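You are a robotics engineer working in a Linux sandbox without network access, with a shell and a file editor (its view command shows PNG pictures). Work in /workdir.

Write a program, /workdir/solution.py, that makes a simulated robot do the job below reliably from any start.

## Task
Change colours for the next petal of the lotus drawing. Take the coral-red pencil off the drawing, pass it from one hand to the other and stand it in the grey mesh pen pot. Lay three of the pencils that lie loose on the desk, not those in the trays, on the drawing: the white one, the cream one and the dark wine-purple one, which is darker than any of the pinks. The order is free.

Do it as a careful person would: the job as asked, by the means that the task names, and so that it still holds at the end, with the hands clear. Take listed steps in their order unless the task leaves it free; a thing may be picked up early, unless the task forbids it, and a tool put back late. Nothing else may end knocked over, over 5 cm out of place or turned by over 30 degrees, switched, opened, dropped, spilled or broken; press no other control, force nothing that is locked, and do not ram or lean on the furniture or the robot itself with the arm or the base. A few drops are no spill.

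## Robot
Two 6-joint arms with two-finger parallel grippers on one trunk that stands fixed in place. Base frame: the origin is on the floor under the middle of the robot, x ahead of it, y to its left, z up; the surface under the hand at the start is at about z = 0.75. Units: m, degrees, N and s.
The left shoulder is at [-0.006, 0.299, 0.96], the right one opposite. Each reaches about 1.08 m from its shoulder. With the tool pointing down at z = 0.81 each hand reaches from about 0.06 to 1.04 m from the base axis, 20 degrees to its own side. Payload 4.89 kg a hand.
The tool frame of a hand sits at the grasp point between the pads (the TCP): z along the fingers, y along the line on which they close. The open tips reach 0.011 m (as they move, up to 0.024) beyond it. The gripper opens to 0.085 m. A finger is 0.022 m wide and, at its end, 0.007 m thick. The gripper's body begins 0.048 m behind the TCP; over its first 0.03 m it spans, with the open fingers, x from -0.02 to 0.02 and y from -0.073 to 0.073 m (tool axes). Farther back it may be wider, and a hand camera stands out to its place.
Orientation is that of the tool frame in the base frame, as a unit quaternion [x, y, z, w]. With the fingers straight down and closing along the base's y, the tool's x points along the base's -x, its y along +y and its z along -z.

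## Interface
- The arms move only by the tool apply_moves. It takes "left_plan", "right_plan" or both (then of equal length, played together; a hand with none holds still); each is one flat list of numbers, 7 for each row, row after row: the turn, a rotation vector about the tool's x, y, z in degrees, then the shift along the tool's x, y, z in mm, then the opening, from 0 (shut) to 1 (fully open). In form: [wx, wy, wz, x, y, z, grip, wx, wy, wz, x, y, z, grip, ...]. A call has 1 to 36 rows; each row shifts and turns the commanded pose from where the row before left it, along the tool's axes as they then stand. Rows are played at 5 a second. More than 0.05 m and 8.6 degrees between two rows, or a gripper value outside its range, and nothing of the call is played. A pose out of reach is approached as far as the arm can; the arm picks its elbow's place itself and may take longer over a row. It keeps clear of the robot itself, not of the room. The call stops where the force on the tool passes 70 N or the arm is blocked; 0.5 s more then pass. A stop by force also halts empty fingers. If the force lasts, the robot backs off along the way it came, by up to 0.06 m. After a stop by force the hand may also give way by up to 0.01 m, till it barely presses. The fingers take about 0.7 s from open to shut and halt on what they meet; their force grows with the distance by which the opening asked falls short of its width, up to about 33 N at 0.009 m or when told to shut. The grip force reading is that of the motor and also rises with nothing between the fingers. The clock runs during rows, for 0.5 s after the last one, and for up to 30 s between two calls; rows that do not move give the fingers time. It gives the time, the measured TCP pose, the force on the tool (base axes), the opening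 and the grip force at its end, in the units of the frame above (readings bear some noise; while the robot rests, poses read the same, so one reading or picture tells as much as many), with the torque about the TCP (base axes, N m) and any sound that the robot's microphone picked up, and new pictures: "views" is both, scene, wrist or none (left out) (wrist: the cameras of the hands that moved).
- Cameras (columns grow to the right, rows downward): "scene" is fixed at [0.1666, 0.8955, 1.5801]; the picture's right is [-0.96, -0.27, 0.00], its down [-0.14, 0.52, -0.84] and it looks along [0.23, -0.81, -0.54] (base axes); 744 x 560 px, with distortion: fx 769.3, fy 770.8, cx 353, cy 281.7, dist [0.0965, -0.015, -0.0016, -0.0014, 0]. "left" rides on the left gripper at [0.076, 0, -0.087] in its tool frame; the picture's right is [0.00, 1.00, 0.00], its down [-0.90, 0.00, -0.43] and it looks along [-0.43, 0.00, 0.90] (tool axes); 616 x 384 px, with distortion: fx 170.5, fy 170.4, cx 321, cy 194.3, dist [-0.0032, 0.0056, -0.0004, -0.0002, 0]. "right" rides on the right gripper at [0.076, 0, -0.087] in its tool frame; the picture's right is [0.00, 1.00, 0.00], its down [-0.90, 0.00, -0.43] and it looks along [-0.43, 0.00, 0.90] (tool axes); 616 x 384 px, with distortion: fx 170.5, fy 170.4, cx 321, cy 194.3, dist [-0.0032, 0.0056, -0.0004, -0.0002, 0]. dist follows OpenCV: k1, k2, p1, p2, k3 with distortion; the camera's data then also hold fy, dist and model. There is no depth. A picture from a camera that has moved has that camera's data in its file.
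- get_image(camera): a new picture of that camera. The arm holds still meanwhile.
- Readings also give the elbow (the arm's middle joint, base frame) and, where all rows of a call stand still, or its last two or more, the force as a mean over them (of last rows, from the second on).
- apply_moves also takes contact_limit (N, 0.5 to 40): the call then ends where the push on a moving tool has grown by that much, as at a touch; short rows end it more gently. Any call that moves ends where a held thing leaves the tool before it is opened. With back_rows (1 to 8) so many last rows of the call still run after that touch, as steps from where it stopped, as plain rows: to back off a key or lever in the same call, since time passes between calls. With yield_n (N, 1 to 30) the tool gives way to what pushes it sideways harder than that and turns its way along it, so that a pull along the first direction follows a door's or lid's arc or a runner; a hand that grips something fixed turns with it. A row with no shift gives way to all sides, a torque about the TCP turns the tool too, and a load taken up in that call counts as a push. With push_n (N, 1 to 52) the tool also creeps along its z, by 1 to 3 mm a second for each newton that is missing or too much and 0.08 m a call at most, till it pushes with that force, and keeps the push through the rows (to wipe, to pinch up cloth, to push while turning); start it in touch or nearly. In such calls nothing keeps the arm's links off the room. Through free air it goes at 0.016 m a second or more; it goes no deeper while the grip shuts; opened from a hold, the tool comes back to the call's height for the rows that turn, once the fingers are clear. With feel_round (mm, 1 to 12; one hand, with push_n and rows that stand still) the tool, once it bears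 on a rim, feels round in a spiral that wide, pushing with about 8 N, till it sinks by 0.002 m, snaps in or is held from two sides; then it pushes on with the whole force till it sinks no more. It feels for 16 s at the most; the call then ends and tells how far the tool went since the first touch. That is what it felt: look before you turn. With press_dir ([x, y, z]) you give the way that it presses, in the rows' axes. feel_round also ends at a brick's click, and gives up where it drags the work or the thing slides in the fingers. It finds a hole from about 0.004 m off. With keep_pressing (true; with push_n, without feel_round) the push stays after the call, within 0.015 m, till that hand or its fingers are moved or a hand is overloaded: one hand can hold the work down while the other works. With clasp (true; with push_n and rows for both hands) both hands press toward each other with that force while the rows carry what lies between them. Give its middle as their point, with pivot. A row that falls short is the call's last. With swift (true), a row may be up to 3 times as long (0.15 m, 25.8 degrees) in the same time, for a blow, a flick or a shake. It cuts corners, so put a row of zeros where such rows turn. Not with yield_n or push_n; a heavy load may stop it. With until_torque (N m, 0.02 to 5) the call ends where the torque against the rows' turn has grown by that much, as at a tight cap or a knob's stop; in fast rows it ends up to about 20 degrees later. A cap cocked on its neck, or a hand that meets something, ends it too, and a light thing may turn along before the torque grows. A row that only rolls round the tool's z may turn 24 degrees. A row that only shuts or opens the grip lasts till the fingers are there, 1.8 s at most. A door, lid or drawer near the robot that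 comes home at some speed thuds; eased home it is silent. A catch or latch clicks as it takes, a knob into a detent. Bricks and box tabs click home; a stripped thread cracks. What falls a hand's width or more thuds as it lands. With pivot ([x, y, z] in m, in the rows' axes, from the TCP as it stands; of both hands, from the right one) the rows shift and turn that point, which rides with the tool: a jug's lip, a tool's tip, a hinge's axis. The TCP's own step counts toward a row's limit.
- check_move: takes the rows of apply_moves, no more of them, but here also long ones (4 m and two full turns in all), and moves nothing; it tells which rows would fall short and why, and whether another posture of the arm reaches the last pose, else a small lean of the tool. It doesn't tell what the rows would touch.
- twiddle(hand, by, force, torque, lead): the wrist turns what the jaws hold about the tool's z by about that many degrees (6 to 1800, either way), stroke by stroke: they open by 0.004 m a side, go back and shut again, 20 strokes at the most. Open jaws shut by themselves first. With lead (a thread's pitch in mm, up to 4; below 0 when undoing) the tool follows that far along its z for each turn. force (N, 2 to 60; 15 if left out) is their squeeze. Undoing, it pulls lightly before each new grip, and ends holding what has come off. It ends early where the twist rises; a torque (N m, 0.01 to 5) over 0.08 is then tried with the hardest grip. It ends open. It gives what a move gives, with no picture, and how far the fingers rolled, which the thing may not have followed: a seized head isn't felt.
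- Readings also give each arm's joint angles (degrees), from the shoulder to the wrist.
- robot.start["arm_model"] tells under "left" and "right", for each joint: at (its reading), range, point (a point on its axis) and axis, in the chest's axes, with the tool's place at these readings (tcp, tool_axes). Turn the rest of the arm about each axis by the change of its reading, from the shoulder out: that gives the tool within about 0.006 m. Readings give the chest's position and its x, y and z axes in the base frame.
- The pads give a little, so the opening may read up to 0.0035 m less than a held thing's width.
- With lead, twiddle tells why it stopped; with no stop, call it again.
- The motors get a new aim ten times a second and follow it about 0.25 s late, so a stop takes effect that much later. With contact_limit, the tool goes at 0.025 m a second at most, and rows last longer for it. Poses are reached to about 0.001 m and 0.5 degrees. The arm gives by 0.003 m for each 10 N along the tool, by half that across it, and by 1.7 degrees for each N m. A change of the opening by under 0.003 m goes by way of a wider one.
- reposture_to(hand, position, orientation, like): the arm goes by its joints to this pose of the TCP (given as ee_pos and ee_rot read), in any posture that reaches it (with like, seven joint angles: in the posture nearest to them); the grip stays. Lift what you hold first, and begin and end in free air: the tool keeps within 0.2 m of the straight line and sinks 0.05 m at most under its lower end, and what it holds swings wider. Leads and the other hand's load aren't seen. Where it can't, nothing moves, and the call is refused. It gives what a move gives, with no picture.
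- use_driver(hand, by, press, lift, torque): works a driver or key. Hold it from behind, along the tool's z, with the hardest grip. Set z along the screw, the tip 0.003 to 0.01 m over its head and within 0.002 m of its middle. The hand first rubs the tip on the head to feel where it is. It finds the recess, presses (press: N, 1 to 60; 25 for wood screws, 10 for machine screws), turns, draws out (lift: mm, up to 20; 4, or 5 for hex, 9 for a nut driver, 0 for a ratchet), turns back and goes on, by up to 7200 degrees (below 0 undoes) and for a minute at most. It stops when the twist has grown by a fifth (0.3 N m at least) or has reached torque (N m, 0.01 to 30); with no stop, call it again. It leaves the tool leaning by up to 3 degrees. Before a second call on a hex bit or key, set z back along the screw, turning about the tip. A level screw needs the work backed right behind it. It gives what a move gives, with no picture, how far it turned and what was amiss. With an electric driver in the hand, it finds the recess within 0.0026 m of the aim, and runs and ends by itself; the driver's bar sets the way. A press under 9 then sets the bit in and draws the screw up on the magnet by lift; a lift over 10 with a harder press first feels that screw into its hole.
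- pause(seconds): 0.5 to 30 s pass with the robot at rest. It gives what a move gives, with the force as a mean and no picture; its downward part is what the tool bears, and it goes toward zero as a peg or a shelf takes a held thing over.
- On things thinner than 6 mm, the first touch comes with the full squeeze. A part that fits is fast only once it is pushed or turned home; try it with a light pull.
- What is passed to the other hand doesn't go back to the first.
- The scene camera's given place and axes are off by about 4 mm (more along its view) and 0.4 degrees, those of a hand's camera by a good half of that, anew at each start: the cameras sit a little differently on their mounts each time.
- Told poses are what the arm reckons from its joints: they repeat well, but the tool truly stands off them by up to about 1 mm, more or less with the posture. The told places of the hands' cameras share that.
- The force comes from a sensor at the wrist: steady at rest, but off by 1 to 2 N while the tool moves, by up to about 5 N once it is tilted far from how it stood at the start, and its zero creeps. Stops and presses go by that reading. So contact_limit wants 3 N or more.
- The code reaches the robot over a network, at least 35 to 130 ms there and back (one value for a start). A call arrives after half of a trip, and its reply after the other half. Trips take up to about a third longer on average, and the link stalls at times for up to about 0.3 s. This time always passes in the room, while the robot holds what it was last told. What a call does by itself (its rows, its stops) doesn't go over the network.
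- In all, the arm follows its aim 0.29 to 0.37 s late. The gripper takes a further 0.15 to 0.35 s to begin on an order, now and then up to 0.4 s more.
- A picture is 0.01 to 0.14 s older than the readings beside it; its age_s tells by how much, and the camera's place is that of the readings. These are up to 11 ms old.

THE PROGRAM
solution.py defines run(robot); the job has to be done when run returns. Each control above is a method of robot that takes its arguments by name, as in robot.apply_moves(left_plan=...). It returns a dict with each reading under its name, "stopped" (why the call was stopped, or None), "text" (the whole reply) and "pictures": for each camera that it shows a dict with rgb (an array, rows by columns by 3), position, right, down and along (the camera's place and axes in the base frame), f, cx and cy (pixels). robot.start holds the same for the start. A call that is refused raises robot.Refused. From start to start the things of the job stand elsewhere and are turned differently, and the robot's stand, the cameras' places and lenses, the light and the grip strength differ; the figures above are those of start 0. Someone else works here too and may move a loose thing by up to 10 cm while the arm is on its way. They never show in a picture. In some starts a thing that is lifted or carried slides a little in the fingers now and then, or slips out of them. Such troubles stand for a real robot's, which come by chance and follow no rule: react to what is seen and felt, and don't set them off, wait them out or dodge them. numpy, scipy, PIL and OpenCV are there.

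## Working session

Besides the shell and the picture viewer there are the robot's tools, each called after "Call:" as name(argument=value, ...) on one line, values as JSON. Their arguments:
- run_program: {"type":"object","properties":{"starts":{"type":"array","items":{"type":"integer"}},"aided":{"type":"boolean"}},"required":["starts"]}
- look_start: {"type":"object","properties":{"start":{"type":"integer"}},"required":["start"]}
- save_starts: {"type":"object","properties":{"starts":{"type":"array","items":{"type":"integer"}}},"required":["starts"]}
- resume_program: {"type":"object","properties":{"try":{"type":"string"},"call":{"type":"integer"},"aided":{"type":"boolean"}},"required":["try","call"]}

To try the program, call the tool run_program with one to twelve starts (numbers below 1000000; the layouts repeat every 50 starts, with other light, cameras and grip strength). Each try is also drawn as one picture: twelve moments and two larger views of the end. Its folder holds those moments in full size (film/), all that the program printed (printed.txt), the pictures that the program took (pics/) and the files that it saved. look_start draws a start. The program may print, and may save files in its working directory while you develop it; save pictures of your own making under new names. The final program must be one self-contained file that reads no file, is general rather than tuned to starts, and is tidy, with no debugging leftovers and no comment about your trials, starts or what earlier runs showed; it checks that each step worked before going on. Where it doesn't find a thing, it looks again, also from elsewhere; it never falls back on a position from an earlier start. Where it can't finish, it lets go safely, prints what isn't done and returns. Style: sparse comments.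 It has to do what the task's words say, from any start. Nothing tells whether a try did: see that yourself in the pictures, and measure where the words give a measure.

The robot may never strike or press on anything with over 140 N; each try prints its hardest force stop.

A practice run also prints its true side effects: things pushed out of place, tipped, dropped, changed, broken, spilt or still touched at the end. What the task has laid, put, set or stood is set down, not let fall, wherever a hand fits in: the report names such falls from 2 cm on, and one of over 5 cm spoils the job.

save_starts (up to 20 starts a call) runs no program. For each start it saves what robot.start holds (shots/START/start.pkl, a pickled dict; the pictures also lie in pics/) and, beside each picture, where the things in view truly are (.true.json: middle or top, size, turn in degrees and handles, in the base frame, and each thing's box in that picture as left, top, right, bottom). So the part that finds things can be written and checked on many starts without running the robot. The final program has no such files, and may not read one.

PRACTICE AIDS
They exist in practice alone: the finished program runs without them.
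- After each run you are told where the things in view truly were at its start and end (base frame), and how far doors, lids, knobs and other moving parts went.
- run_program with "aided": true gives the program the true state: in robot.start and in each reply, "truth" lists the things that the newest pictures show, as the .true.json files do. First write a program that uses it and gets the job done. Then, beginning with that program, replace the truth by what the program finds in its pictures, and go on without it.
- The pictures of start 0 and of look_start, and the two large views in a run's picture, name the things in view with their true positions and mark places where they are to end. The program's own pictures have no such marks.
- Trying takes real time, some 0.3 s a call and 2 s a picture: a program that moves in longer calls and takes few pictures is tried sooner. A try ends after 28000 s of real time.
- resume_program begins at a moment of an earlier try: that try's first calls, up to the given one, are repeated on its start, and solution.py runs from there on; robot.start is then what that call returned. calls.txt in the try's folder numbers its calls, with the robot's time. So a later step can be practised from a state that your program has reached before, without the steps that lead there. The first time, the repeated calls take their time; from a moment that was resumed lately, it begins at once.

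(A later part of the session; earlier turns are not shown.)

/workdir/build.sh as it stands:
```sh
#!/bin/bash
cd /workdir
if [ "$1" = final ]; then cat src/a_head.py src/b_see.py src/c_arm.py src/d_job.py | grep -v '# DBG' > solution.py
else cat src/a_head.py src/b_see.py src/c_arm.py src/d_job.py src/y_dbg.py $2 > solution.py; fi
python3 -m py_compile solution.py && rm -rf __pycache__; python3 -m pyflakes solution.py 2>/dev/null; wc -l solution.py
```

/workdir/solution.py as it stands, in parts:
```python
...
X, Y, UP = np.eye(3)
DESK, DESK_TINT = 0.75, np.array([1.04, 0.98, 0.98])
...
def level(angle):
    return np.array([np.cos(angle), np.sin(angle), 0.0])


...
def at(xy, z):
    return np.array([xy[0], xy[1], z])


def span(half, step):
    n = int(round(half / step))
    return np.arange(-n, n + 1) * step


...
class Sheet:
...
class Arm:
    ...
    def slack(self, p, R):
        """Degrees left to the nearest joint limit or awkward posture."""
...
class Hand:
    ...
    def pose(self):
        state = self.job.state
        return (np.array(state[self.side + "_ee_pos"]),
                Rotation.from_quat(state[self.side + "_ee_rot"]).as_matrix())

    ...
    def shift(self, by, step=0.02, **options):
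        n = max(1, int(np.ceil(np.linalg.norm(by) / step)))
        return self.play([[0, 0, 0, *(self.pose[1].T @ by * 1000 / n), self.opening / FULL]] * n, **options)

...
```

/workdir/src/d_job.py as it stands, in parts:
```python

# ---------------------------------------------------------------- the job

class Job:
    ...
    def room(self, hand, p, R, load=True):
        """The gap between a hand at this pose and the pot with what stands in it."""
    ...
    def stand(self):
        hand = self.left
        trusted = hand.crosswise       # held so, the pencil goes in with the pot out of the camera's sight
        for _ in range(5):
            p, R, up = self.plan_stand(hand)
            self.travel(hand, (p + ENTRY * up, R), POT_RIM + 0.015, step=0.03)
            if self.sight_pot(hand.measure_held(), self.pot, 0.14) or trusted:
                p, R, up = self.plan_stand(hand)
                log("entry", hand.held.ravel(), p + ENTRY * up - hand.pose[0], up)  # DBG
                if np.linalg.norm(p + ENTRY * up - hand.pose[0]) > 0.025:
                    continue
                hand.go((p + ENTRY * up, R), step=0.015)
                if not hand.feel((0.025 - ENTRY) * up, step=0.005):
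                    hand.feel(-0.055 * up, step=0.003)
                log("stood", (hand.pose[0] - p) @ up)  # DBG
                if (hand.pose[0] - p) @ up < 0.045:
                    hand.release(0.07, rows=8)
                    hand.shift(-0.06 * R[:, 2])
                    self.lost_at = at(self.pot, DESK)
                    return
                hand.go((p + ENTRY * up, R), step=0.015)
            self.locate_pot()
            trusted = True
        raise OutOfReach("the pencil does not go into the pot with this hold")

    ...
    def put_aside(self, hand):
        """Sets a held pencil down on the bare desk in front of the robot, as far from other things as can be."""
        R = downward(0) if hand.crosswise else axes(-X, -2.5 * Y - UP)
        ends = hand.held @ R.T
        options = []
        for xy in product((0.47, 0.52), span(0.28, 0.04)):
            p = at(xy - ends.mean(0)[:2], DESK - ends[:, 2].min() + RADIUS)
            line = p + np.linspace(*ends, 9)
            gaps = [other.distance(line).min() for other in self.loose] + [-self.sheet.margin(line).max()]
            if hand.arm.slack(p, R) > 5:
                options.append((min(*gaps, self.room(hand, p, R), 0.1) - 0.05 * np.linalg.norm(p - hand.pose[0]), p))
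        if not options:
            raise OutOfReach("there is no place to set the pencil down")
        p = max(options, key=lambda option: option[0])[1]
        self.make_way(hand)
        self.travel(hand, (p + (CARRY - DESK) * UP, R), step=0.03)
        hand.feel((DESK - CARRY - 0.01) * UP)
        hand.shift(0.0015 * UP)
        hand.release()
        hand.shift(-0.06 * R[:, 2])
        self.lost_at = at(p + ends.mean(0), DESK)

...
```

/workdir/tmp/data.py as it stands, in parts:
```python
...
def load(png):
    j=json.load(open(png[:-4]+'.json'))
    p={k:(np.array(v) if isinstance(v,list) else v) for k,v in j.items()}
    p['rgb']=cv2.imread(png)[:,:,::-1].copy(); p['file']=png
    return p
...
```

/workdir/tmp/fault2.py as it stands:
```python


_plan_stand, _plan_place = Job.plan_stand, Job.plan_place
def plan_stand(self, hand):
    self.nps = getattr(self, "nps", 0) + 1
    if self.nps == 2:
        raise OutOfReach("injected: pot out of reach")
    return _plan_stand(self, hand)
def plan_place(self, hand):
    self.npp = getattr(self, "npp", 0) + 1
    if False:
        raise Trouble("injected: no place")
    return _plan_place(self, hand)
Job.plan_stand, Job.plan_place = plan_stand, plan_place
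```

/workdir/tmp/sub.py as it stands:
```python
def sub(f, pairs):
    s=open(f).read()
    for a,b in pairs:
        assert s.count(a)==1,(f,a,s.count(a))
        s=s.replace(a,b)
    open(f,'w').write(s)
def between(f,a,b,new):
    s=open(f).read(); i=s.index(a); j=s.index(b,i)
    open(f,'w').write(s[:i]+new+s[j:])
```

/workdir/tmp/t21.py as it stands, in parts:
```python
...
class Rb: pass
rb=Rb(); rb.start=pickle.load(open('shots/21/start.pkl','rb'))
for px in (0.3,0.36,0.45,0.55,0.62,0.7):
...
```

Call:
run_program(starts=[34,24,1,32,7])

```text
start 34: the program ran to its end; ended at 234 s after 133 calls; force stops 0; side effects: none; picture: runs/015_start34/film.png
truly, at the start (base frame, m): neon coral pencil middle [0.829, -0.215, 0.776], turned -104.0 degrees; pen pot middle [0.523, 0.32, 0.799], turned -169.0 degrees; white pencil middle [0.457, -0.303, 0.754], turned 87.0 degrees; lotus drawing middle [0.846, -0.122, 0.772], its own corners [[0.676, -0.034, 0.772], [0.716, -0.262, 0.772], [1.016, -0.209, 0.772], [0.976, 0.018, 0.772]], 100% lying open; cream pencil middle [0.358, -0.018, 0.754], turned -1.0 degrees; mulberry pencil middle [0.343, -0.199, 0.754], turned 50.0 degrees; tangerine pencil middle [0.576, -0.446, 0.754], turned -88.0 degrees; magenta pencil middle [0.602, -0.438, 0.754], turned -91.0 degrees; rose pink pencil middle [0.628, -0.43, 0.754], turned -87.0 degrees; jet black pencil middle [0.739, -0.416, 0.768], turned 93.0 degrees; peat pencil middle [0.747, -0.415, 0.768], turned 93.0 degrees; iron grey pencil middle [0.755, -0.415, 0.768], turned 93.0 degrees; pumpkin pencil middle [0.667, 0.14, 0.757], turned -104.0 degrees; blush pencil middle [0.675, 0.139, 0.757], turned -104.0 degrees; swatch book cover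 middle [0.743, -0.444, 0.76], turned to -0.0 degrees (shut 0.0, open 185.0); soot pencil middle [0.763, -0.414, 0.768], turned 93.0 degrees
truly, at the end (base frame, m): neon coral pencil middle [0.518, 0.366, 0.826], turned -65.0 degrees; pen pot middle [0.524, 0.35, 0.799], turned 171.0 degrees; white pencil middle [0.814, -0.132, 0.776], turned 10.0 degrees; lotus drawing middle [0.846, -0.122, 0.772], its own corners [[0.676, -0.035, 0.772], [0.716, -0.262, 0.772], [1.016, -0.209, 0.772], [0.976, 0.018, 0.772]], 100% lying open; cream pencil middle [0.809, -0.09, 0.776], turned 10.0 degrees; mulberry pencil middle [0.823, -0.18, 0.776], turned 10.0 degrees; tangerine pencil middle [0.576, -0.446, 0.754], turned -88.0 degrees; magenta pencil middle [0.602, -0.438, 0.754], turned -91.0 degrees; binder clip's jaw middle [0.651, 0.591, 0.766], turned to -0.0 degrees (shut 0.0, open 40.0); binder clip middle [0.646, 0.588, 0.757], turned -60.0 degrees; eraser middle [0.65, -0.6, 0.756], turned -65.0 degrees; rose pink pencil middle [0.628, -0.43, 0.754], turned -87.0 degrees; binder clip's jaw middle [0.69, 0.641, 0.766], turned to -0.0 degrees (shut 0.0, open 40.0); blending stump middle [0.589, -0.76, 0.755], turned -82.0 degrees; binder clip middle [0.691, 0.636, 0.757], turned 10.0 degrees
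truly, parts that move: swatch book cover turns from 0 (shut) to 185 (open) degrees: -0 at the start, -0 to -0 on the way, -0 at the end; binder clip's jaw turns from 0 (shut) to 40 (open) degrees: -0 at the start, -0 to -0 on the way, -0 at the end; binder clip's jaw turns from 0 (shut) to 40 (open) degrees: -0 at the start, -0 to -0 on the way, -0 at the end; sketchbook cover turns from 0 (shut) to 185 (open) degrees: -0 at the start, -0 to -0 on the way, -0 at the end; binder clip's jaw turns from 0 (shut) to 40 (open) degrees: -0 at the start, -0 to -0 on the way, -0 at the end
Trying again: injected: pot out of reach.

start 24: the program ran to its end; ended at 233 s after 135 calls; force stops 0; side effects: none; picture: runs/015_start24/film.png
truly, at the start (base frame, m): neon coral pencil middle [0.879, -0.165, 0.776], turned -104.0 degrees; pen pot middle [0.602, 0.193, 0.799], turned -131.0 degrees; white pencil middle [0.569, -0.309, 0.754], turned -109.0 degrees; lotus drawing middle [0.896, -0.072, 0.772], its own corners [[0.726, 0.016, 0.772], [0.766, -0.212, 0.772], [1.066, -0.16, 0.772], [1.026, 0.068, 0.772]], 100% lying open; cream pencil middle [0.708, -0.11, 0.754], turned -89.0 degrees; mulberry pencil middle [0.42, -0.057, 0.754], turned 155.0 degrees; magenta pencil middle [0.652, -0.388, 0.754], turned -91.0 degrees; tangerine pencil middle [0.626, -0.396, 0.754], turned -88.0 degrees; rose pink pencil middle [0.678, -0.38, 0.754], turned -87.0 degrees; pumpkin pencil middle [0.717, 0.19, 0.757], turned -104.0 degrees; amber pencil middle [0.706, 0.09, 0.754], turned -12.0 degrees; burnt umber pencil middle [0.702, 0.074, 0.754], turned -12.0 degrees; blush pencil middle [0.725, 0.189, 0.757], turned -104.0 degrees; peach pencil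 middle [0.733, 0.186, 0.757], turned -104.0 degrees; jet black pencil middle [0.789, -0.366, 0.768], turned 93.0 degrees; lemon yellow pencil middle [0.707, 0.055, 0.754], turned -11.0 degrees
truly, at the end (base frame, m): neon coral pencil middle [0.611, 0.206, 0.827], turned -116.0 degrees; pen pot middle [0.602, 0.193, 0.799], turned -131.0 degrees; white pencil middle [0.862, -0.079, 0.776], turned -169.0 degrees; lotus drawing middle [0.896, -0.072, 0.772], its own corners [[0.726, 0.015, 0.772], [0.766, -0.213, 0.772], [1.066, -0.159, 0.772], [1.026, 0.068, 0.772]], 100% lying open; cream pencil middle [0.854, -0.038, 0.776], turned -169.0 degrees; mulberry pencil middle [0.874, -0.127, 0.776], turned -169.0 degrees; tangerine pencil middle [0.626, -0.396, 0.754], turned -88.0 degrees; blending stump middle [0.639, -0.71, 0.755], turned -82.0 degrees; eraser middle [0.7, -0.55, 0.756], turned -65.0 degrees; magenta pencil middle [0.652, -0.388, 0.754], turned -91.0 degrees
truly, parts that move: binder clip's jaw turns from 0 (shut) to 40 (open) degrees: -0 at the start, -0 to -0 on the way, -0 at the end; sketchbook cover turns from 0 (shut) to 185 (open) degrees: -0 at the start, -0 to -0 on the way, -0 at the end; swatch book cover turns from 0 (shut) to 185 (open) degrees: -0 at the start, -0 to -0 on the way, -0 at the end
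Trying again: injected: pot out of reach.

start 1: the program ran to its end; ended at 232 s after 135 calls; force stops 0; side effects: none; picture: runs/015_start1/film.png
truly, at the start (base frame, m): neon coral pencil middle [0.829, -0.215, 0.776], turned -104.0 degrees; pen pot middle [0.356, 0.22, 0.799], turned 148.0 degrees; white pencil middle [0.316, -0.284, 0.754], turned 66.0 degrees; lotus drawing middle [0.846, -0.122, 0.772], its own corners [[0.676, -0.034, 0.772], [0.716, -0.262, 0.772], [1.016, -0.21, 0.772], [0.976, 0.018, 0.772]], 100% lying open; cream pencil middle [0.404, 0.081, 0.754], turned -133.0 degrees; mulberry pencil middle [0.41, -0.258, 0.754], turned 87.0 degrees; pumpkin pencil middle [0.667, 0.14, 0.757], turned -104.0 degrees; blush pencil middle [0.675, 0.139, 0.757], turned -104.0 degrees; peach pencil middle [0.683, 0.136, 0.757], turned -104.0 degrees; salmon pencil middle [0.691, 0.134, 0.757], turned -104.0 degrees; magenta pencil middle [0.602, -0.438, 0.754], turned -91.0 degrees; tangerine pencil middle [0.576, -0.446, 0.754], turned -88.0 degrees; amber pencil middle [0.656, 0.04, 0.754], turned -12.0 degrees; rose pink pencil middle [0.628, -0.43, 0.754], turned -87.0 degrees; burnt umber pencil middle [0.652, 0.024, 0.754], turned -12.0 degrees; yellow ochre pencil middle [0.677, 0.027, 0.754], turned -12.0 degrees
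truly, at the end (base frame, m): neon coral pencil middle [0.36, 0.233, 0.826], turned -97.0 degrees; pen pot middle [0.356, 0.218, 0.799], turned 148.0 degrees; white pencil middle [0.816, -0.126, 0.776], turned 10.0 degrees; lotus drawing middle [0.846, -0.122, 0.772], its own corners [[0.676, -0.034, 0.772], [0.716, -0.262, 0.772], [1.016, -0.21, 0.772], [0.977, 0.018, 0.772]], 100% lying open; cream pencil middle [0.823, -0.169, 0.776], turned -170.0 degrees; mulberry pencil middle [0.808, -0.091, 0.776], turned 10.0 degrees; tangerine pencil middle [0.576, -0.446, 0.754], turned -88.0 degrees; magenta pencil middle [0.602, -0.438, 0.754], turned -91.0 degrees; binder clip's jaw middle [0.651, 0.591, 0.766], turned to -0.0 degrees (shut 0.0, open 40.0); eraser middle [0.65, -0.6, 0.756], turned -65.0 degrees; binder clip middle [0.647, 0.588, 0.757], turned -60.0 degrees; rose pink pencil middle [0.628, -0.43, 0.754], turned -87.0 degrees; blending stump middle [0.589, -0.76, 0.755], turned -82.0 degrees; binder clip middle [0.691, 0.636, 0.757], turned 10.0 degrees
truly, parts that move: binder clip's jaw turns from 0 (shut) to 40 (open) degrees: -0 at the start, -0 to -0 on the way, -0 at the end; binder clip's jaw turns from 0 (shut) to 40 (open) degrees: -0 at the start, -0 to -0 on the way, -0 at the end; sketchbook cover turns from 0 (shut) to 185 (open) degrees: -0 at the start, -0 to -0 on the way, -0 at the end; binder clip's jaw turns from 0 (shut) to 40 (open) degrees: -0 at the start, -0 to -0 on the way, -0 at the end
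Trying again: injected: pot out of reach.

start 32: the program ran to its end; ended at 222 s after 134 calls; force stops 0; side effects: pencil pot was pushed out of place; picture: runs/015_start32/film.png
truly, at the start (base frame, m): neon coral pencil middle [0.879, -0.215, 0.776], turned -104.0 degrees; pen pot middle [0.491, 0.295, 0.799], turned 25.0 degrees; white pencil middle [0.382, -0.356, 0.754], turned 32.0 degrees; lotus drawing middle [0.896, -0.122, 0.772], its own corners [[0.726, -0.034, 0.772], [0.766, -0.262, 0.772], [1.066, -0.21, 0.772], [1.026, 0.018, 0.772]], 100% lying open; cream pencil middle [0.441, 0.165, 0.754], turned 6.0 degrees; mulberry pencil middle [0.376, -0.036, 0.754], turned 70.0 degrees; magenta pencil middle [0.652, -0.438, 0.754], turned -91.0 degrees; tangerine pencil middle [0.626, -0.446, 0.754], turned -88.0 degrees; rose pink pencil middle [0.678, -0.43, 0.754], turned -87.0 degrees; spruce pencil middle [0.776, -0.304, 0.754], turned 28.0 degrees; jet black pencil middle [0.789, -0.416, 0.768], turned 93.0 degrees; carmine pencil middle [0.657, -0.12, 0.754], turned -92.0 degrees; olive green pencil middle [0.792, -0.328, 0.754], turned 21.0 degrees; peat pencil middle [0.797, -0.415, 0.768], turned 93.0 degrees; fuchsia pencil middle [0.636, -0.106, 0.754], turned -89.0 degrees; pumpkin pencil middle [0.717, 0.14, 0.757], turned -104.0 degrees
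truly, at the end (base frame, m): neon coral pencil middle [0.469, 0.366, 0.826], turned -68.0 degrees; pen pot middle [0.475, 0.351, 0.799], turned 22.0 degrees; white pencil middle [0.853, -0.126, 0.776], turned 10.0 degrees; lotus drawing middle [0.896, -0.121, 0.772], its own corners [[0.726, -0.033, 0.772], [0.765, -0.261, 0.772], [1.066, -0.209, 0.772], [1.027, 0.018, 0.772]], 100% lying open; cream pencil middle [0.87, -0.164, 0.776], turned 10.0 degrees; mulberry pencil middle [0.855, -0.084, 0.776], turned 10.0 degrees; tangerine pencil middle [0.626, -0.446, 0.754], turned -88.0 degrees; magenta pencil middle [0.652, -0.438, 0.754], turned -91.0 degrees; binder clip's jaw middle [0.701, 0.591, 0.766], turned to -0.0 degrees (shut 0.0, open 40.0); binder clip middle [0.697, 0.588, 0.757], turned -60.0 degrees; eraser middle [0.7, -0.6, 0.756], turned -65.0 degrees; rose pink pencil middle [0.678, -0.43, 0.754], turned -87.0 degrees
truly, parts that move: binder clip's jaw turns from 0 (shut) to 40 (open) degrees: -0 at the start, -0 to -0 on the way, -0 at the end; sketchbook cover turns from 0 (shut) to 185 (open) degrees: -0 at the start, -0 to -0 on the way, -0 at the end; binder clip's jaw turns from 0 (shut) to 40 (open) degrees: -0 at the start, -0 to -0 on the way, -0 at the end; binder clip's jaw turns from 0 (shut) to 40 (open) degrees: -0 at the start, -0 to -0 on the way, -0 at the end; swatch book cover turns from 0 (shut) to 185 (open) degrees: -0 at the start, -0 to -0 on the way, -0 at the end
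Trying again: injected: pot out of reach.

start 7: the program ran to its end; ended at 226 s after 135 calls; force stops 0; side effects: none; picture: runs/015_start7/film.png
truly, at the start (base frame, m): neon coral pencil middle [0.879, -0.265, 0.776], turned -104.0 degrees; pen pot middle [0.386, 0.179, 0.799], turned -109.0 degrees; white pencil middle [0.429, -0.456, 0.754], turned -66.0 degrees; lotus drawing middle [0.896, -0.172, 0.772], its own corners [[0.726, -0.084, 0.772], [0.766, -0.312, 0.772], [1.066, -0.26, 0.772], [1.026, -0.032, 0.772]], 100% lying open; cream pencil middle [0.506, -0.04, 0.754], turned -95.0 degrees; mulberry pencil middle [0.42, -0.009, 0.754], turned 54.0 degrees; pumpkin pencil middle [0.717, 0.09, 0.757], turned -104.0 degrees; blush pencil middle [0.725, 0.089, 0.757], turned -104.0 degrees; amber pencil middle [0.706, -0.01, 0.754], turned -12.0 degrees; burnt umber pencil middle [0.702, -0.026, 0.754], turned -12.0 degrees; peach pencil middle [0.733, 0.086, 0.757], turned -104.0 degrees; salmon pencil middle [0.741, 0.084, 0.757], turned -104.0 degrees; lemon yellow pencil middle [0.707, -0.045, 0.754], turned -11.0 degrees; sunflower pencil middle [0.713, -0.037, 0.754], turned -11.0 degrees; yellow ochre pencil middle [0.727, -0.023, 0.754], turned -12.0 degrees; jasmine yellow pencil middle [0.788, 0.072, 0.757], turned -104.0 degrees
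truly, at the end (base frame, m): neon coral pencil middle [0.383, 0.195, 0.826], turned -84.0 degrees; pen pot middle [0.386, 0.179, 0.799], turned -109.0 degrees; white pencil middle [0.864, -0.177, 0.776], turned 10.0 degrees; lotus drawing middle [0.896, -0.172, 0.772], its own corners [[0.726, -0.085, 0.772], [0.766, -0.312, 0.772], [1.066, -0.26, 0.772], [1.026, -0.032, 0.772]], 100% lying open; cream pencil middle [0.871, -0.216, 0.776], turned -170.0 degrees; mulberry pencil middle [0.857, -0.139, 0.776], turned 10.0 degrees; tangerine pencil middle [0.626, -0.496, 0.754], turned -88.0 degrees; magenta pencil middle [0.652, -0.488, 0.754], turned -91.0 degrees; rose pink pencil middle [0.678, -0.48, 0.754], turned -87.0 degrees; binder clip's jaw middle [0.701, 0.541, 0.766], turned to -0.0 degrees (shut 0.0, open 40.0); binder clip middle [0.697, 0.538, 0.757], turned -60.0 degrees
truly, parts that move: binder clip's jaw turns from 0 (shut) to 40 (open) degrees: -0 at the start, -0 to -0 on the way, -0 at the end; sketchbook cover turns from 0 (shut) to 185 (open) degrees: -0 at the start, -0 to -0 on the way, -0 at the end; binder clip's jaw turns from 0 (shut) to 40 (open) degrees: -0 at the start, -0 to -0 on the way, -0 at the end; binder clip's jaw turns from 0 (shut) to 40 (open) degrees: -0 at the start, -0 to -0 on the way, -0 at the end; swatch book cover turns from 0 (shut) to 185 (open) degrees: -0 at the start, -0 to -0 on the way, -0 at the end
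Trying again: injected: pot out of reach.
```

```bash
cd /workdir; for s in 32 34; do grep -n -v -E "^  (map)" runs/015_start$s/log.txt | sed -n '/offer/,/standing/p' | cut -c1-190; echo; done
```

```text
33:offer [ 0.084 -0.088] 0.8320442305670844 0.0016 0.55
34:PIC 10 left 57.7 0.0076 [0.4882 0.3875 1.0248]
35:pot [0.488 0.298 0.756] 0.67
36:detour left 4 -0.001913707242941081 [0.4882 0.3875 1.0248] [ 0.5218 -0.2149  0.8518]
37:stop 68.2 stopped in row 22 (left hand): the force on the tool changed by as much as was asked; the commanded pose now lies on the row's lin 0.0076 0.0295
38:TROUBLE 72.0 injected: pot out of reach
39:PIC 11 left 77.9 0.0853 [0.4632 0.3041 1.0065]
40:pot [0.47  0.356 0.756] 0.7
41:locate [0.47  0.356 0.756] 0.7
42:PIC 12 left 79.9 0.0853 [0.4491 0.3436 1.006 ]
43:pot [0.47  0.354 0.756] 0.7
44:PIC 13 left 82.0 0.0853 [0.4453 0.3573 1.0068]
45:pot [0.47  0.356 0.756] 0.71
46:locate [0.47  0.356 0.756] 0.71
47:PIC 14 left 84.0 0.0853 [0.4537 0.3757 1.0065]
48:pot [0.47  0.358 0.756] 0.69
49:PIC 15 left 88.5 0.0853 [ 0.509  -0.2657  0.9801]
50:pot [0.27  0.158 0.756] 0.0
51:  near pale [ 0.391 -0.348  0.754] -148° L152 w7.0 c[213 209 206] h-0.76 l4.15 a0.98 s0.92 W False
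52:  near red [ 0.658 -0.12   0.754] 88° L165 w7.0 c[202  61  82] h0.15 l3.93 a0.93 s0.85 W False
53:  near red [ 0.52  -0.233  0.754] 90° L168 w7.5 c[222  65  76] h0.07 l4.32 a1.00 s0.87 W True
54:PIC 16 left 90.3 0.0853 [ 0.5534 -0.2777  0.8865]
55:pot [0.27  0.158 0.756] 0.0
56:  near pale [ 0.389 -0.349  0.754] -149° L156 w6.0 c[189 186 183] h-0.89 l4.42 a0.95 s0.92 W False
57:  near red [ 0.521 -0.233  0.754] 90° L168 w7.0 c[202  46  57] h0.07 l4.70 a1.00 s0.89 W True
58:  near red [ 0.657 -0.12   0.754] 88° L165 w6.5 c[194  51  72] h0.15 l4.53 a0.95 s0.88 W False
59:PIC 17 left 92.5 0.022 [ 0.5209 -0.1786  0.8149]
60:aim red [ 0.521 -0.233  0.754] 90° L171 w7.5 c[247  72  83] h0.06 l3.75 a1.00 s0.85 W [ 0.5207 -0.1775  0.7744] 0.022
61:stop 96.5 stopped in row 12 (left hand): the force on the tool changed by as much as was asked; the commanded pose now lies on the row's lin 0.022 0.0295
62:touch [ 0.0003  0.0006 -0.0002]
63:PIC 18 left 105.8 0.0076 [0.4364 0.4147 1.02  ]
64:pot [0.396 0.42  0.756] 0.0
65:entry [-0.128  0.     0.022  0.044  0.     0.022] [ 0.0035 -0.0046 -0.0119] [-0.1873  0.3244  0.9272]
66:stop 114.0 stopped in row 6 (left hand): the force on the tool changed by as much as was asked; the commanded pose now lies on the row's line 0.0076 0.0295
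67:stood 0.012789617811289549
68:PIC 19 left 123.2 0.0853 [0.4452 0.3614 1.006 ]
69:pot [0.472 0.352 0.756] 0.69
70:locate [0.472 0.352 0.756] 0.69
71:PIC 20 left 125.1 0.0853 [0.4508 0.3389 1.0066]
72:pot [0.472 0.35  0.756] 0.69
73:standing [0.4688 0.3664 0.8302] [-0.1992  0.5379  0.8191] 1.0

31:offer [ 0.084 -0.088] 0.9781739976671007 -0.0013225806451612906 0.32258064516129037
32:PIC 10 left 61.2 0.0077 [0.5199 0.4093 1.0242]
33:pot [0.524 0.32  0.756] 0.68
34:detour left 4 -0.0012855524585789029 [0.5199 0.4093 1.0242] [ 0.5203 -0.2145  0.852 ]
35:stop 72.7 stopped in row 25 (left hand): the force on the tool changed by as much as was asked; the commanded pose now lies on the row's lin 0.0077 0.0295
36:TROUBLE 76.9 injected: pot out of reach
37:PIC 11 left 83.4 0.0853 [0.5012 0.3255 1.0061]
38:pot [0.522 0.35  0.756] 0.63
39:locate [0.522 0.35  0.756] 0.63
40:PIC 12 left 85.6 0.0853 [0.5008 0.3372 1.0073]
41:pot [0.524 0.35  0.756] 0.62
42:PIC 13 left 87.8 0.0853 [0.4991 0.3532 1.0069]
43:pot [0.522 0.35  0.756] 0.65
44:locate [0.522 0.35  0.756] 0.65
45:PIC 14 left 90.1 0.0853 [0.5055 0.3686 1.0064]
46:pot [0.522 0.35  0.756] 0.7
47:PIC 15 left 94.3 0.0853 [ 0.5114 -0.2649  0.9798]
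48:pot [0.322 0.15  0.756] 0.0
49:  near pale [ 0.456 -0.305  0.754] -93° L171 w6.0 c[171 168 165] h-0.91 l4.25 a1.00 s0.92 W False
50:  near red [ 0.518 -0.223  0.754] 91° L170 w6.5 c[196  50  61] h0.07 l4.87 a1.00 s0.89 W True
51:  near red [ 0.608 -0.121  0.754] 89° L168 w6.5 c[189  48  70] h0.15 l4.71 a0.96 s0.88 W False
52:  near wine [ 0.327 -0.224  0.754] -134° L114 w8.0 c[61  8 27] h0.36 l1.54 a0.88 s0.63 W False
53:PIC 16 left 96.3 0.0853 [ 0.5511 -0.2683  0.8877]
54:pot [0.322 0.15  0.756] 0.0
55:  near pale [ 0.456 -0.304  0.754] -93° L171 w6.0 c[180 174 170] h-0.59 l4.10 a1.00 s0.92 W False
56:  near red [ 0.607 -0.121  0.754] 89° L169 w6.0 c[212  52  76] h0.15 l4.84 a0.97 s0.89 W False
57:  near red [ 0.518 -0.223  0.754] 91° L171 w6.5 c[214  46  58] h0.07 l4.89 a1.00 s0.89 W True
58:PIC 17 left 98.8 0.0217 [ 0.5173 -0.1681  0.8147]
59:aim red [ 0.517 -0.225  0.754] 91° L176 w7.5 c[228  46  58] h0.06 l4.41 a1.00 s0.88 W [ 0.5175 -0.1678  0.7744] 0.022
60:stop 102.8 stopped in row 12 (left hand): the force on the tool changed by as much as was asked; the commanded pose now lies on the row's lin 0.0217 0.0295
61:touch [ 0.0006 -0.     -0.0005]
62:PIC 18 left 112.7 0.0077 [0.4915 0.4062 1.0204]
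63:pot [0.514 0.434 0.756] 0.0
64:entry [-0.126  0.     0.022  0.046  0.     0.022] [ 0.0008 -0.0048 -0.0142] [-0.1873  0.3244  0.9272]
65:stop 121.3 stopped in row 7 (left hand): the force on the tool changed by as much as was asked; the commanded pose now lies on the row's line 0.0077 0.0295
66:stood 0.011320816826687884
67:PIC 19 left 131.0 0.0853 [0.4973 0.3534 1.0068]
68:pot [0.524 0.35  0.756] 0.62
69:locate [0.524 0.35  0.756] 0.62
70:PIC 20 left 133.3 0.0853 [0.503  0.3371 1.0064]
71:pot [0.524 0.35  0.756] 0.63
72:standing [0.5184 0.3655 0.8302] [-0.1967  0.5404  0.8181] 1.0
```

View /workdir/runs/015_start32/film.png

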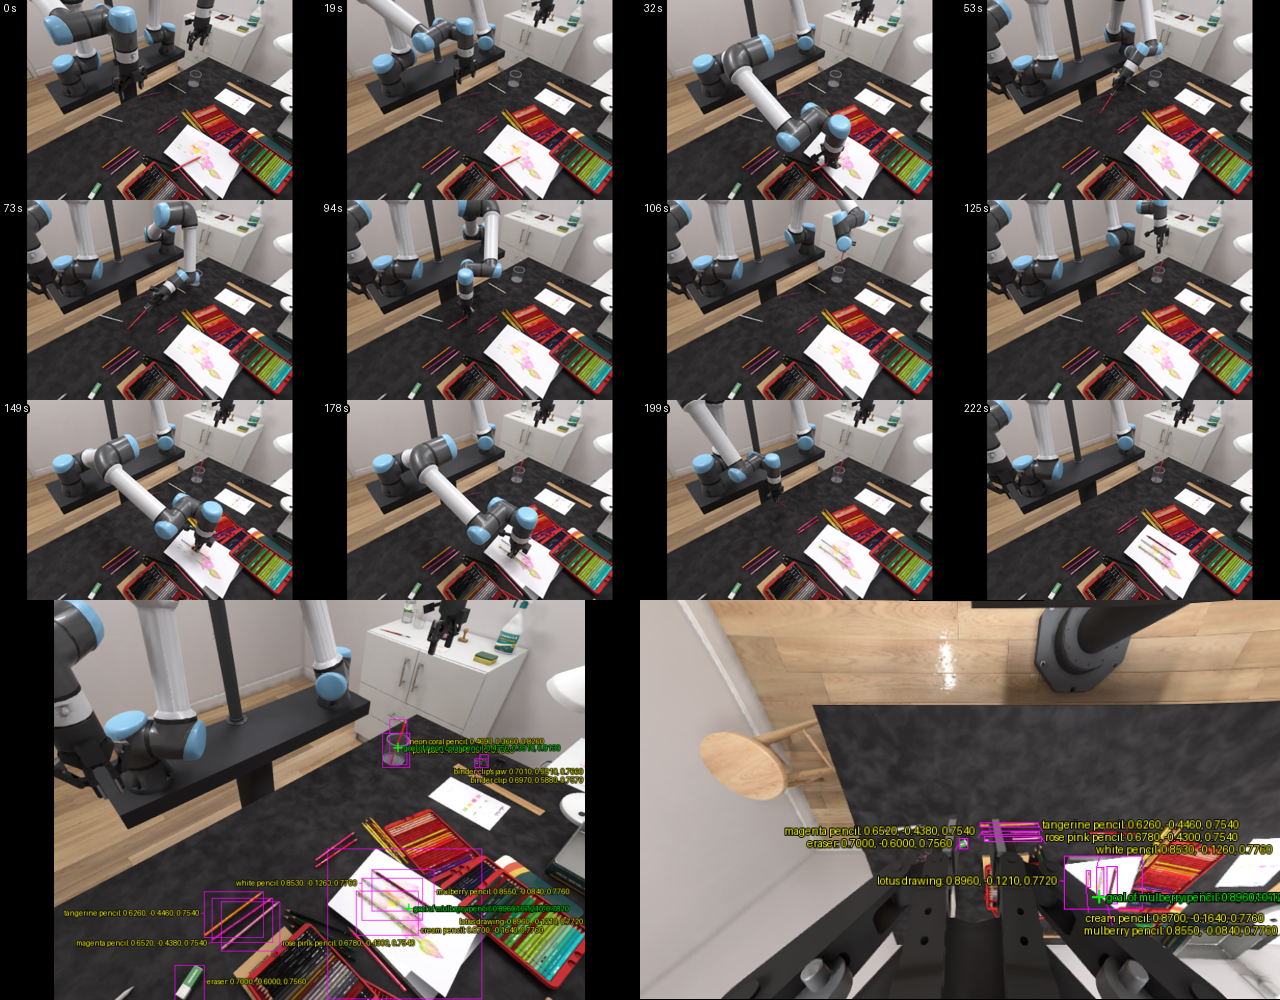

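```bash
cd /workdir; PYTHONPATH=tmp python3 - <<'E'
from sub import *
sub('src/d_job.py',[
("""        ends = hand.held @ R.T
        options = []
        for xy in product((0.47, 0.52), span(0.28, 0.04)):
""","""        ends, back = hand.held @ R.T, -0.06 * R[:, 2]
        options = []
        for xy in product((0.47, 0.52), span(0.32, 0.04)):
"""),
("""            if hand.arm.slack(p, R) > 5:
                options.append((min(*gaps, self.room(hand, p, R), 0.1) - 0.05 * np.linalg.norm(p - hand.pose[0]), p))
""","""            if hand.arm.slack(p, R) > 5 and min(self.room(hand, p, R), self.room(hand, p + back, R)) > 0.03:
                options.append((min(*gaps, 0.1) - 0.05 * np.linalg.norm(p - hand.pose[0]), p))
"""),
("""        hand.shift(-0.06 * R[:, 2])
        self.lost_at = at(p + ends.mean(0), DESK)
""","""        hand.shift(back)
        hand.shift(0.08 * UP)
        self.lost_at = at(p + ends.mean(0), DESK)
"""),
])
E
./build.sh dev tmp/fault2.py
cat > tmp/t22.py <<'E'
import pickle,sys,time
exec(open('solution.py').read())
def log(*a): pass
class Rb: pass
class Done(Exception): pass
rb=Rb(); rb.start=pickle.load(open('shots/21/start.pkl','rb'))
for px in (0.3,0.36,0.45,0.55,0.62,0.7):
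  row=''
  for py in (0.05,0.15,0.25,0.35,0.45):
    job=Job(rb); h=job.left; job.pot=np.array([px,py,0.756]); h.opening=0
    job.sheet=Sheet(np.array([0.846,-0.122,0.772]),level(np.radians(10)),1)
    job.make_way=lambda h:0
    def tr(hand,goal,*a,**k): raise Done(goal[0])
    job.travel=tr
    h.held=np.array([[0,0,0.156],[0,0,-0.016]])
    try: job.put_aside(h)
    except Done as d: row+=' %s'%d.args[0][:2].round(2)
    except Trouble: row+=' --------'
  print(px,row)
E
python3 tmp/t22.py
```

```text
1136 solution.py
0.3  [0.52 0.18] [0.52 0.18] [0.52 0.18] [0.52 0.18] [0.52 0.18]
0.36  [0.52 0.18] [0.52 0.18] [0.52 0.22] [0.52 0.14] [0.52 0.18]
0.45  [0.52 0.22] [0.52 0.34] -------- [ 0.52 -0.22] [ 0.52 -0.14]
0.55  [0.52 0.26] [0.47 0.18] [0.47 0.3 ] [0.47 0.02] [0.52 0.06]
0.62  [0.52 0.18] [0.52 0.18] [0.52 0.26] [0.47 0.18] [0.52 0.14]
0.7  [0.52 0.18] [0.52 0.18] [0.52 0.18] [0.52 0.18] [0.52 0.18]
```

```bash
cd /workdir; PYTHONPATH=tmp python3 - <<'E'
from sub import *
sub('src/d_job.py',[
("for xy in product((0.47, 0.52), span(0.32, 0.04)):","for xy in product((0.42, 0.47, 0.52), span(0.4, 0.04)):"),
])
E
./build.sh dev tmp/fault2.py; python3 tmp/t22.py; sed -i 's/(0.3,0.36,0.45,0.55,0.62,0.7)/(0.38,0.41,0.44,0.47,0.5,0.53)/; s/(0.05,0.15,0.25,0.35,0.45)/(0.14,0.18,0.22,0.26,0.3,0.34)/' tmp/t22.py; python3 tmp/t22.py
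```

```text
1136 solution.py
0.3  [0.52 0.18] [0.52 0.18] [0.52 0.18] [0.52 0.18] [0.52 0.18]
0.36  [0.52 0.18] [0.52 0.18] [0.52 0.22] [0.52 0.14] [0.52 0.18]
0.45  [0.52 0.22] [0.52 0.34] [0.52 0.42] [ 0.52 -0.22] [0.42 0.06]
0.55  [0.52 0.26] [0.47 0.18] [0.47 0.3 ] [0.42 0.14] [0.52 0.06]
0.62  [0.52 0.18] [0.52 0.18] [0.52 0.26] [0.47 0.18] [0.52 0.14]
0.7  [0.52 0.18] [0.52 0.18] [0.52 0.18] [0.52 0.18] [0.52 0.18]
0.38  [0.52 0.18] [0.52 0.18] [0.52 0.22] [0.52 0.26] [0.52 0.3 ] [0.52 0.34]
0.41  [0.52 0.18] [0.52 0.18] [0.52 0.22] [0.52 0.26] [0.52 0.3 ] [0.52 0.34]
0.44  [0.52 0.18] [0.52 0.22] [0.52 0.26] [0.52 0.3 ] [0.52 0.34] [0.52 0.38]
0.47  [0.52 0.34] [0.52 0.38] [0.52 0.42] [0.52 0.46] [ 0.52 -0.3 ] [ 0.52 -0.26]
0.5  [0.42 0.18] [0.42 0.22] [0.42 0.26] [0.42 0.3 ] [0.42 0.34] [0.42 0.38]
0.53  [0.42 0.18] [0.42 0.18] [0.42 0.22] [0.42 0.26] [0.42 0.3 ] [0.42 0.06]
```

```bash
cd /workdir; PYTHONPATH=tmp python3 - <<'E'
from sub import *
sub('src/d_job.py',[
("""            if hand.arm.slack(p, R) > 5 and min(self.room(hand, p, R), self.room(hand, p + back, R)) > 0.03:
                options.append((min(*gaps, 0.1) - 0.05 * np.linalg.norm(p - hand.pose[0]), p))
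""","""            room = min(self.room(hand, p, R), self.room(hand, p + back, R))
            if hand.arm.slack(p, R) > 5 and room > 0.02:
                options.append((min(*gaps, room, 0.1) - 0.05 * np.linalg.norm(p - hand.pose[0]), p))
"""),
])
E
./build.sh dev tmp/fault2.py; python3 tmp/t22.py
```

```text
1137 solution.py
0.38  [0.52 0.34] [0.52 0.38] [0.52 0.42] [0.52 0.46] [0.52 0.38] [0.52 0.42]
0.41  [0.52 0.38] [0.52 0.42] [0.52 0.46] [ 0.52 -0.34] [ 0.52 -0.3 ] [ 0.52 -0.3 ]
0.44  [0.52 0.42] [0.52 0.46] [0.52 0.46] [ 0.52 -0.34] [ 0.52 -0.34] [ 0.52 -0.3 ]
0.47  [0.52 0.42] [0.52 0.46] [0.52 0.46] [ 0.52 -0.34] [ 0.52 -0.34] [ 0.52 -0.3 ]
0.5  [0.47 0.42] [0.47 0.46] [0.42 0.46] [ 0.42 -0.34] [ 0.52 -0.34] [ 0.52 -0.3 ]
0.53  [0.47 0.42] [0.42 0.42] [0.42 0.46] [0.42 0.46] [ 0.52 -0.34] [ 0.47 -0.3 ]
```

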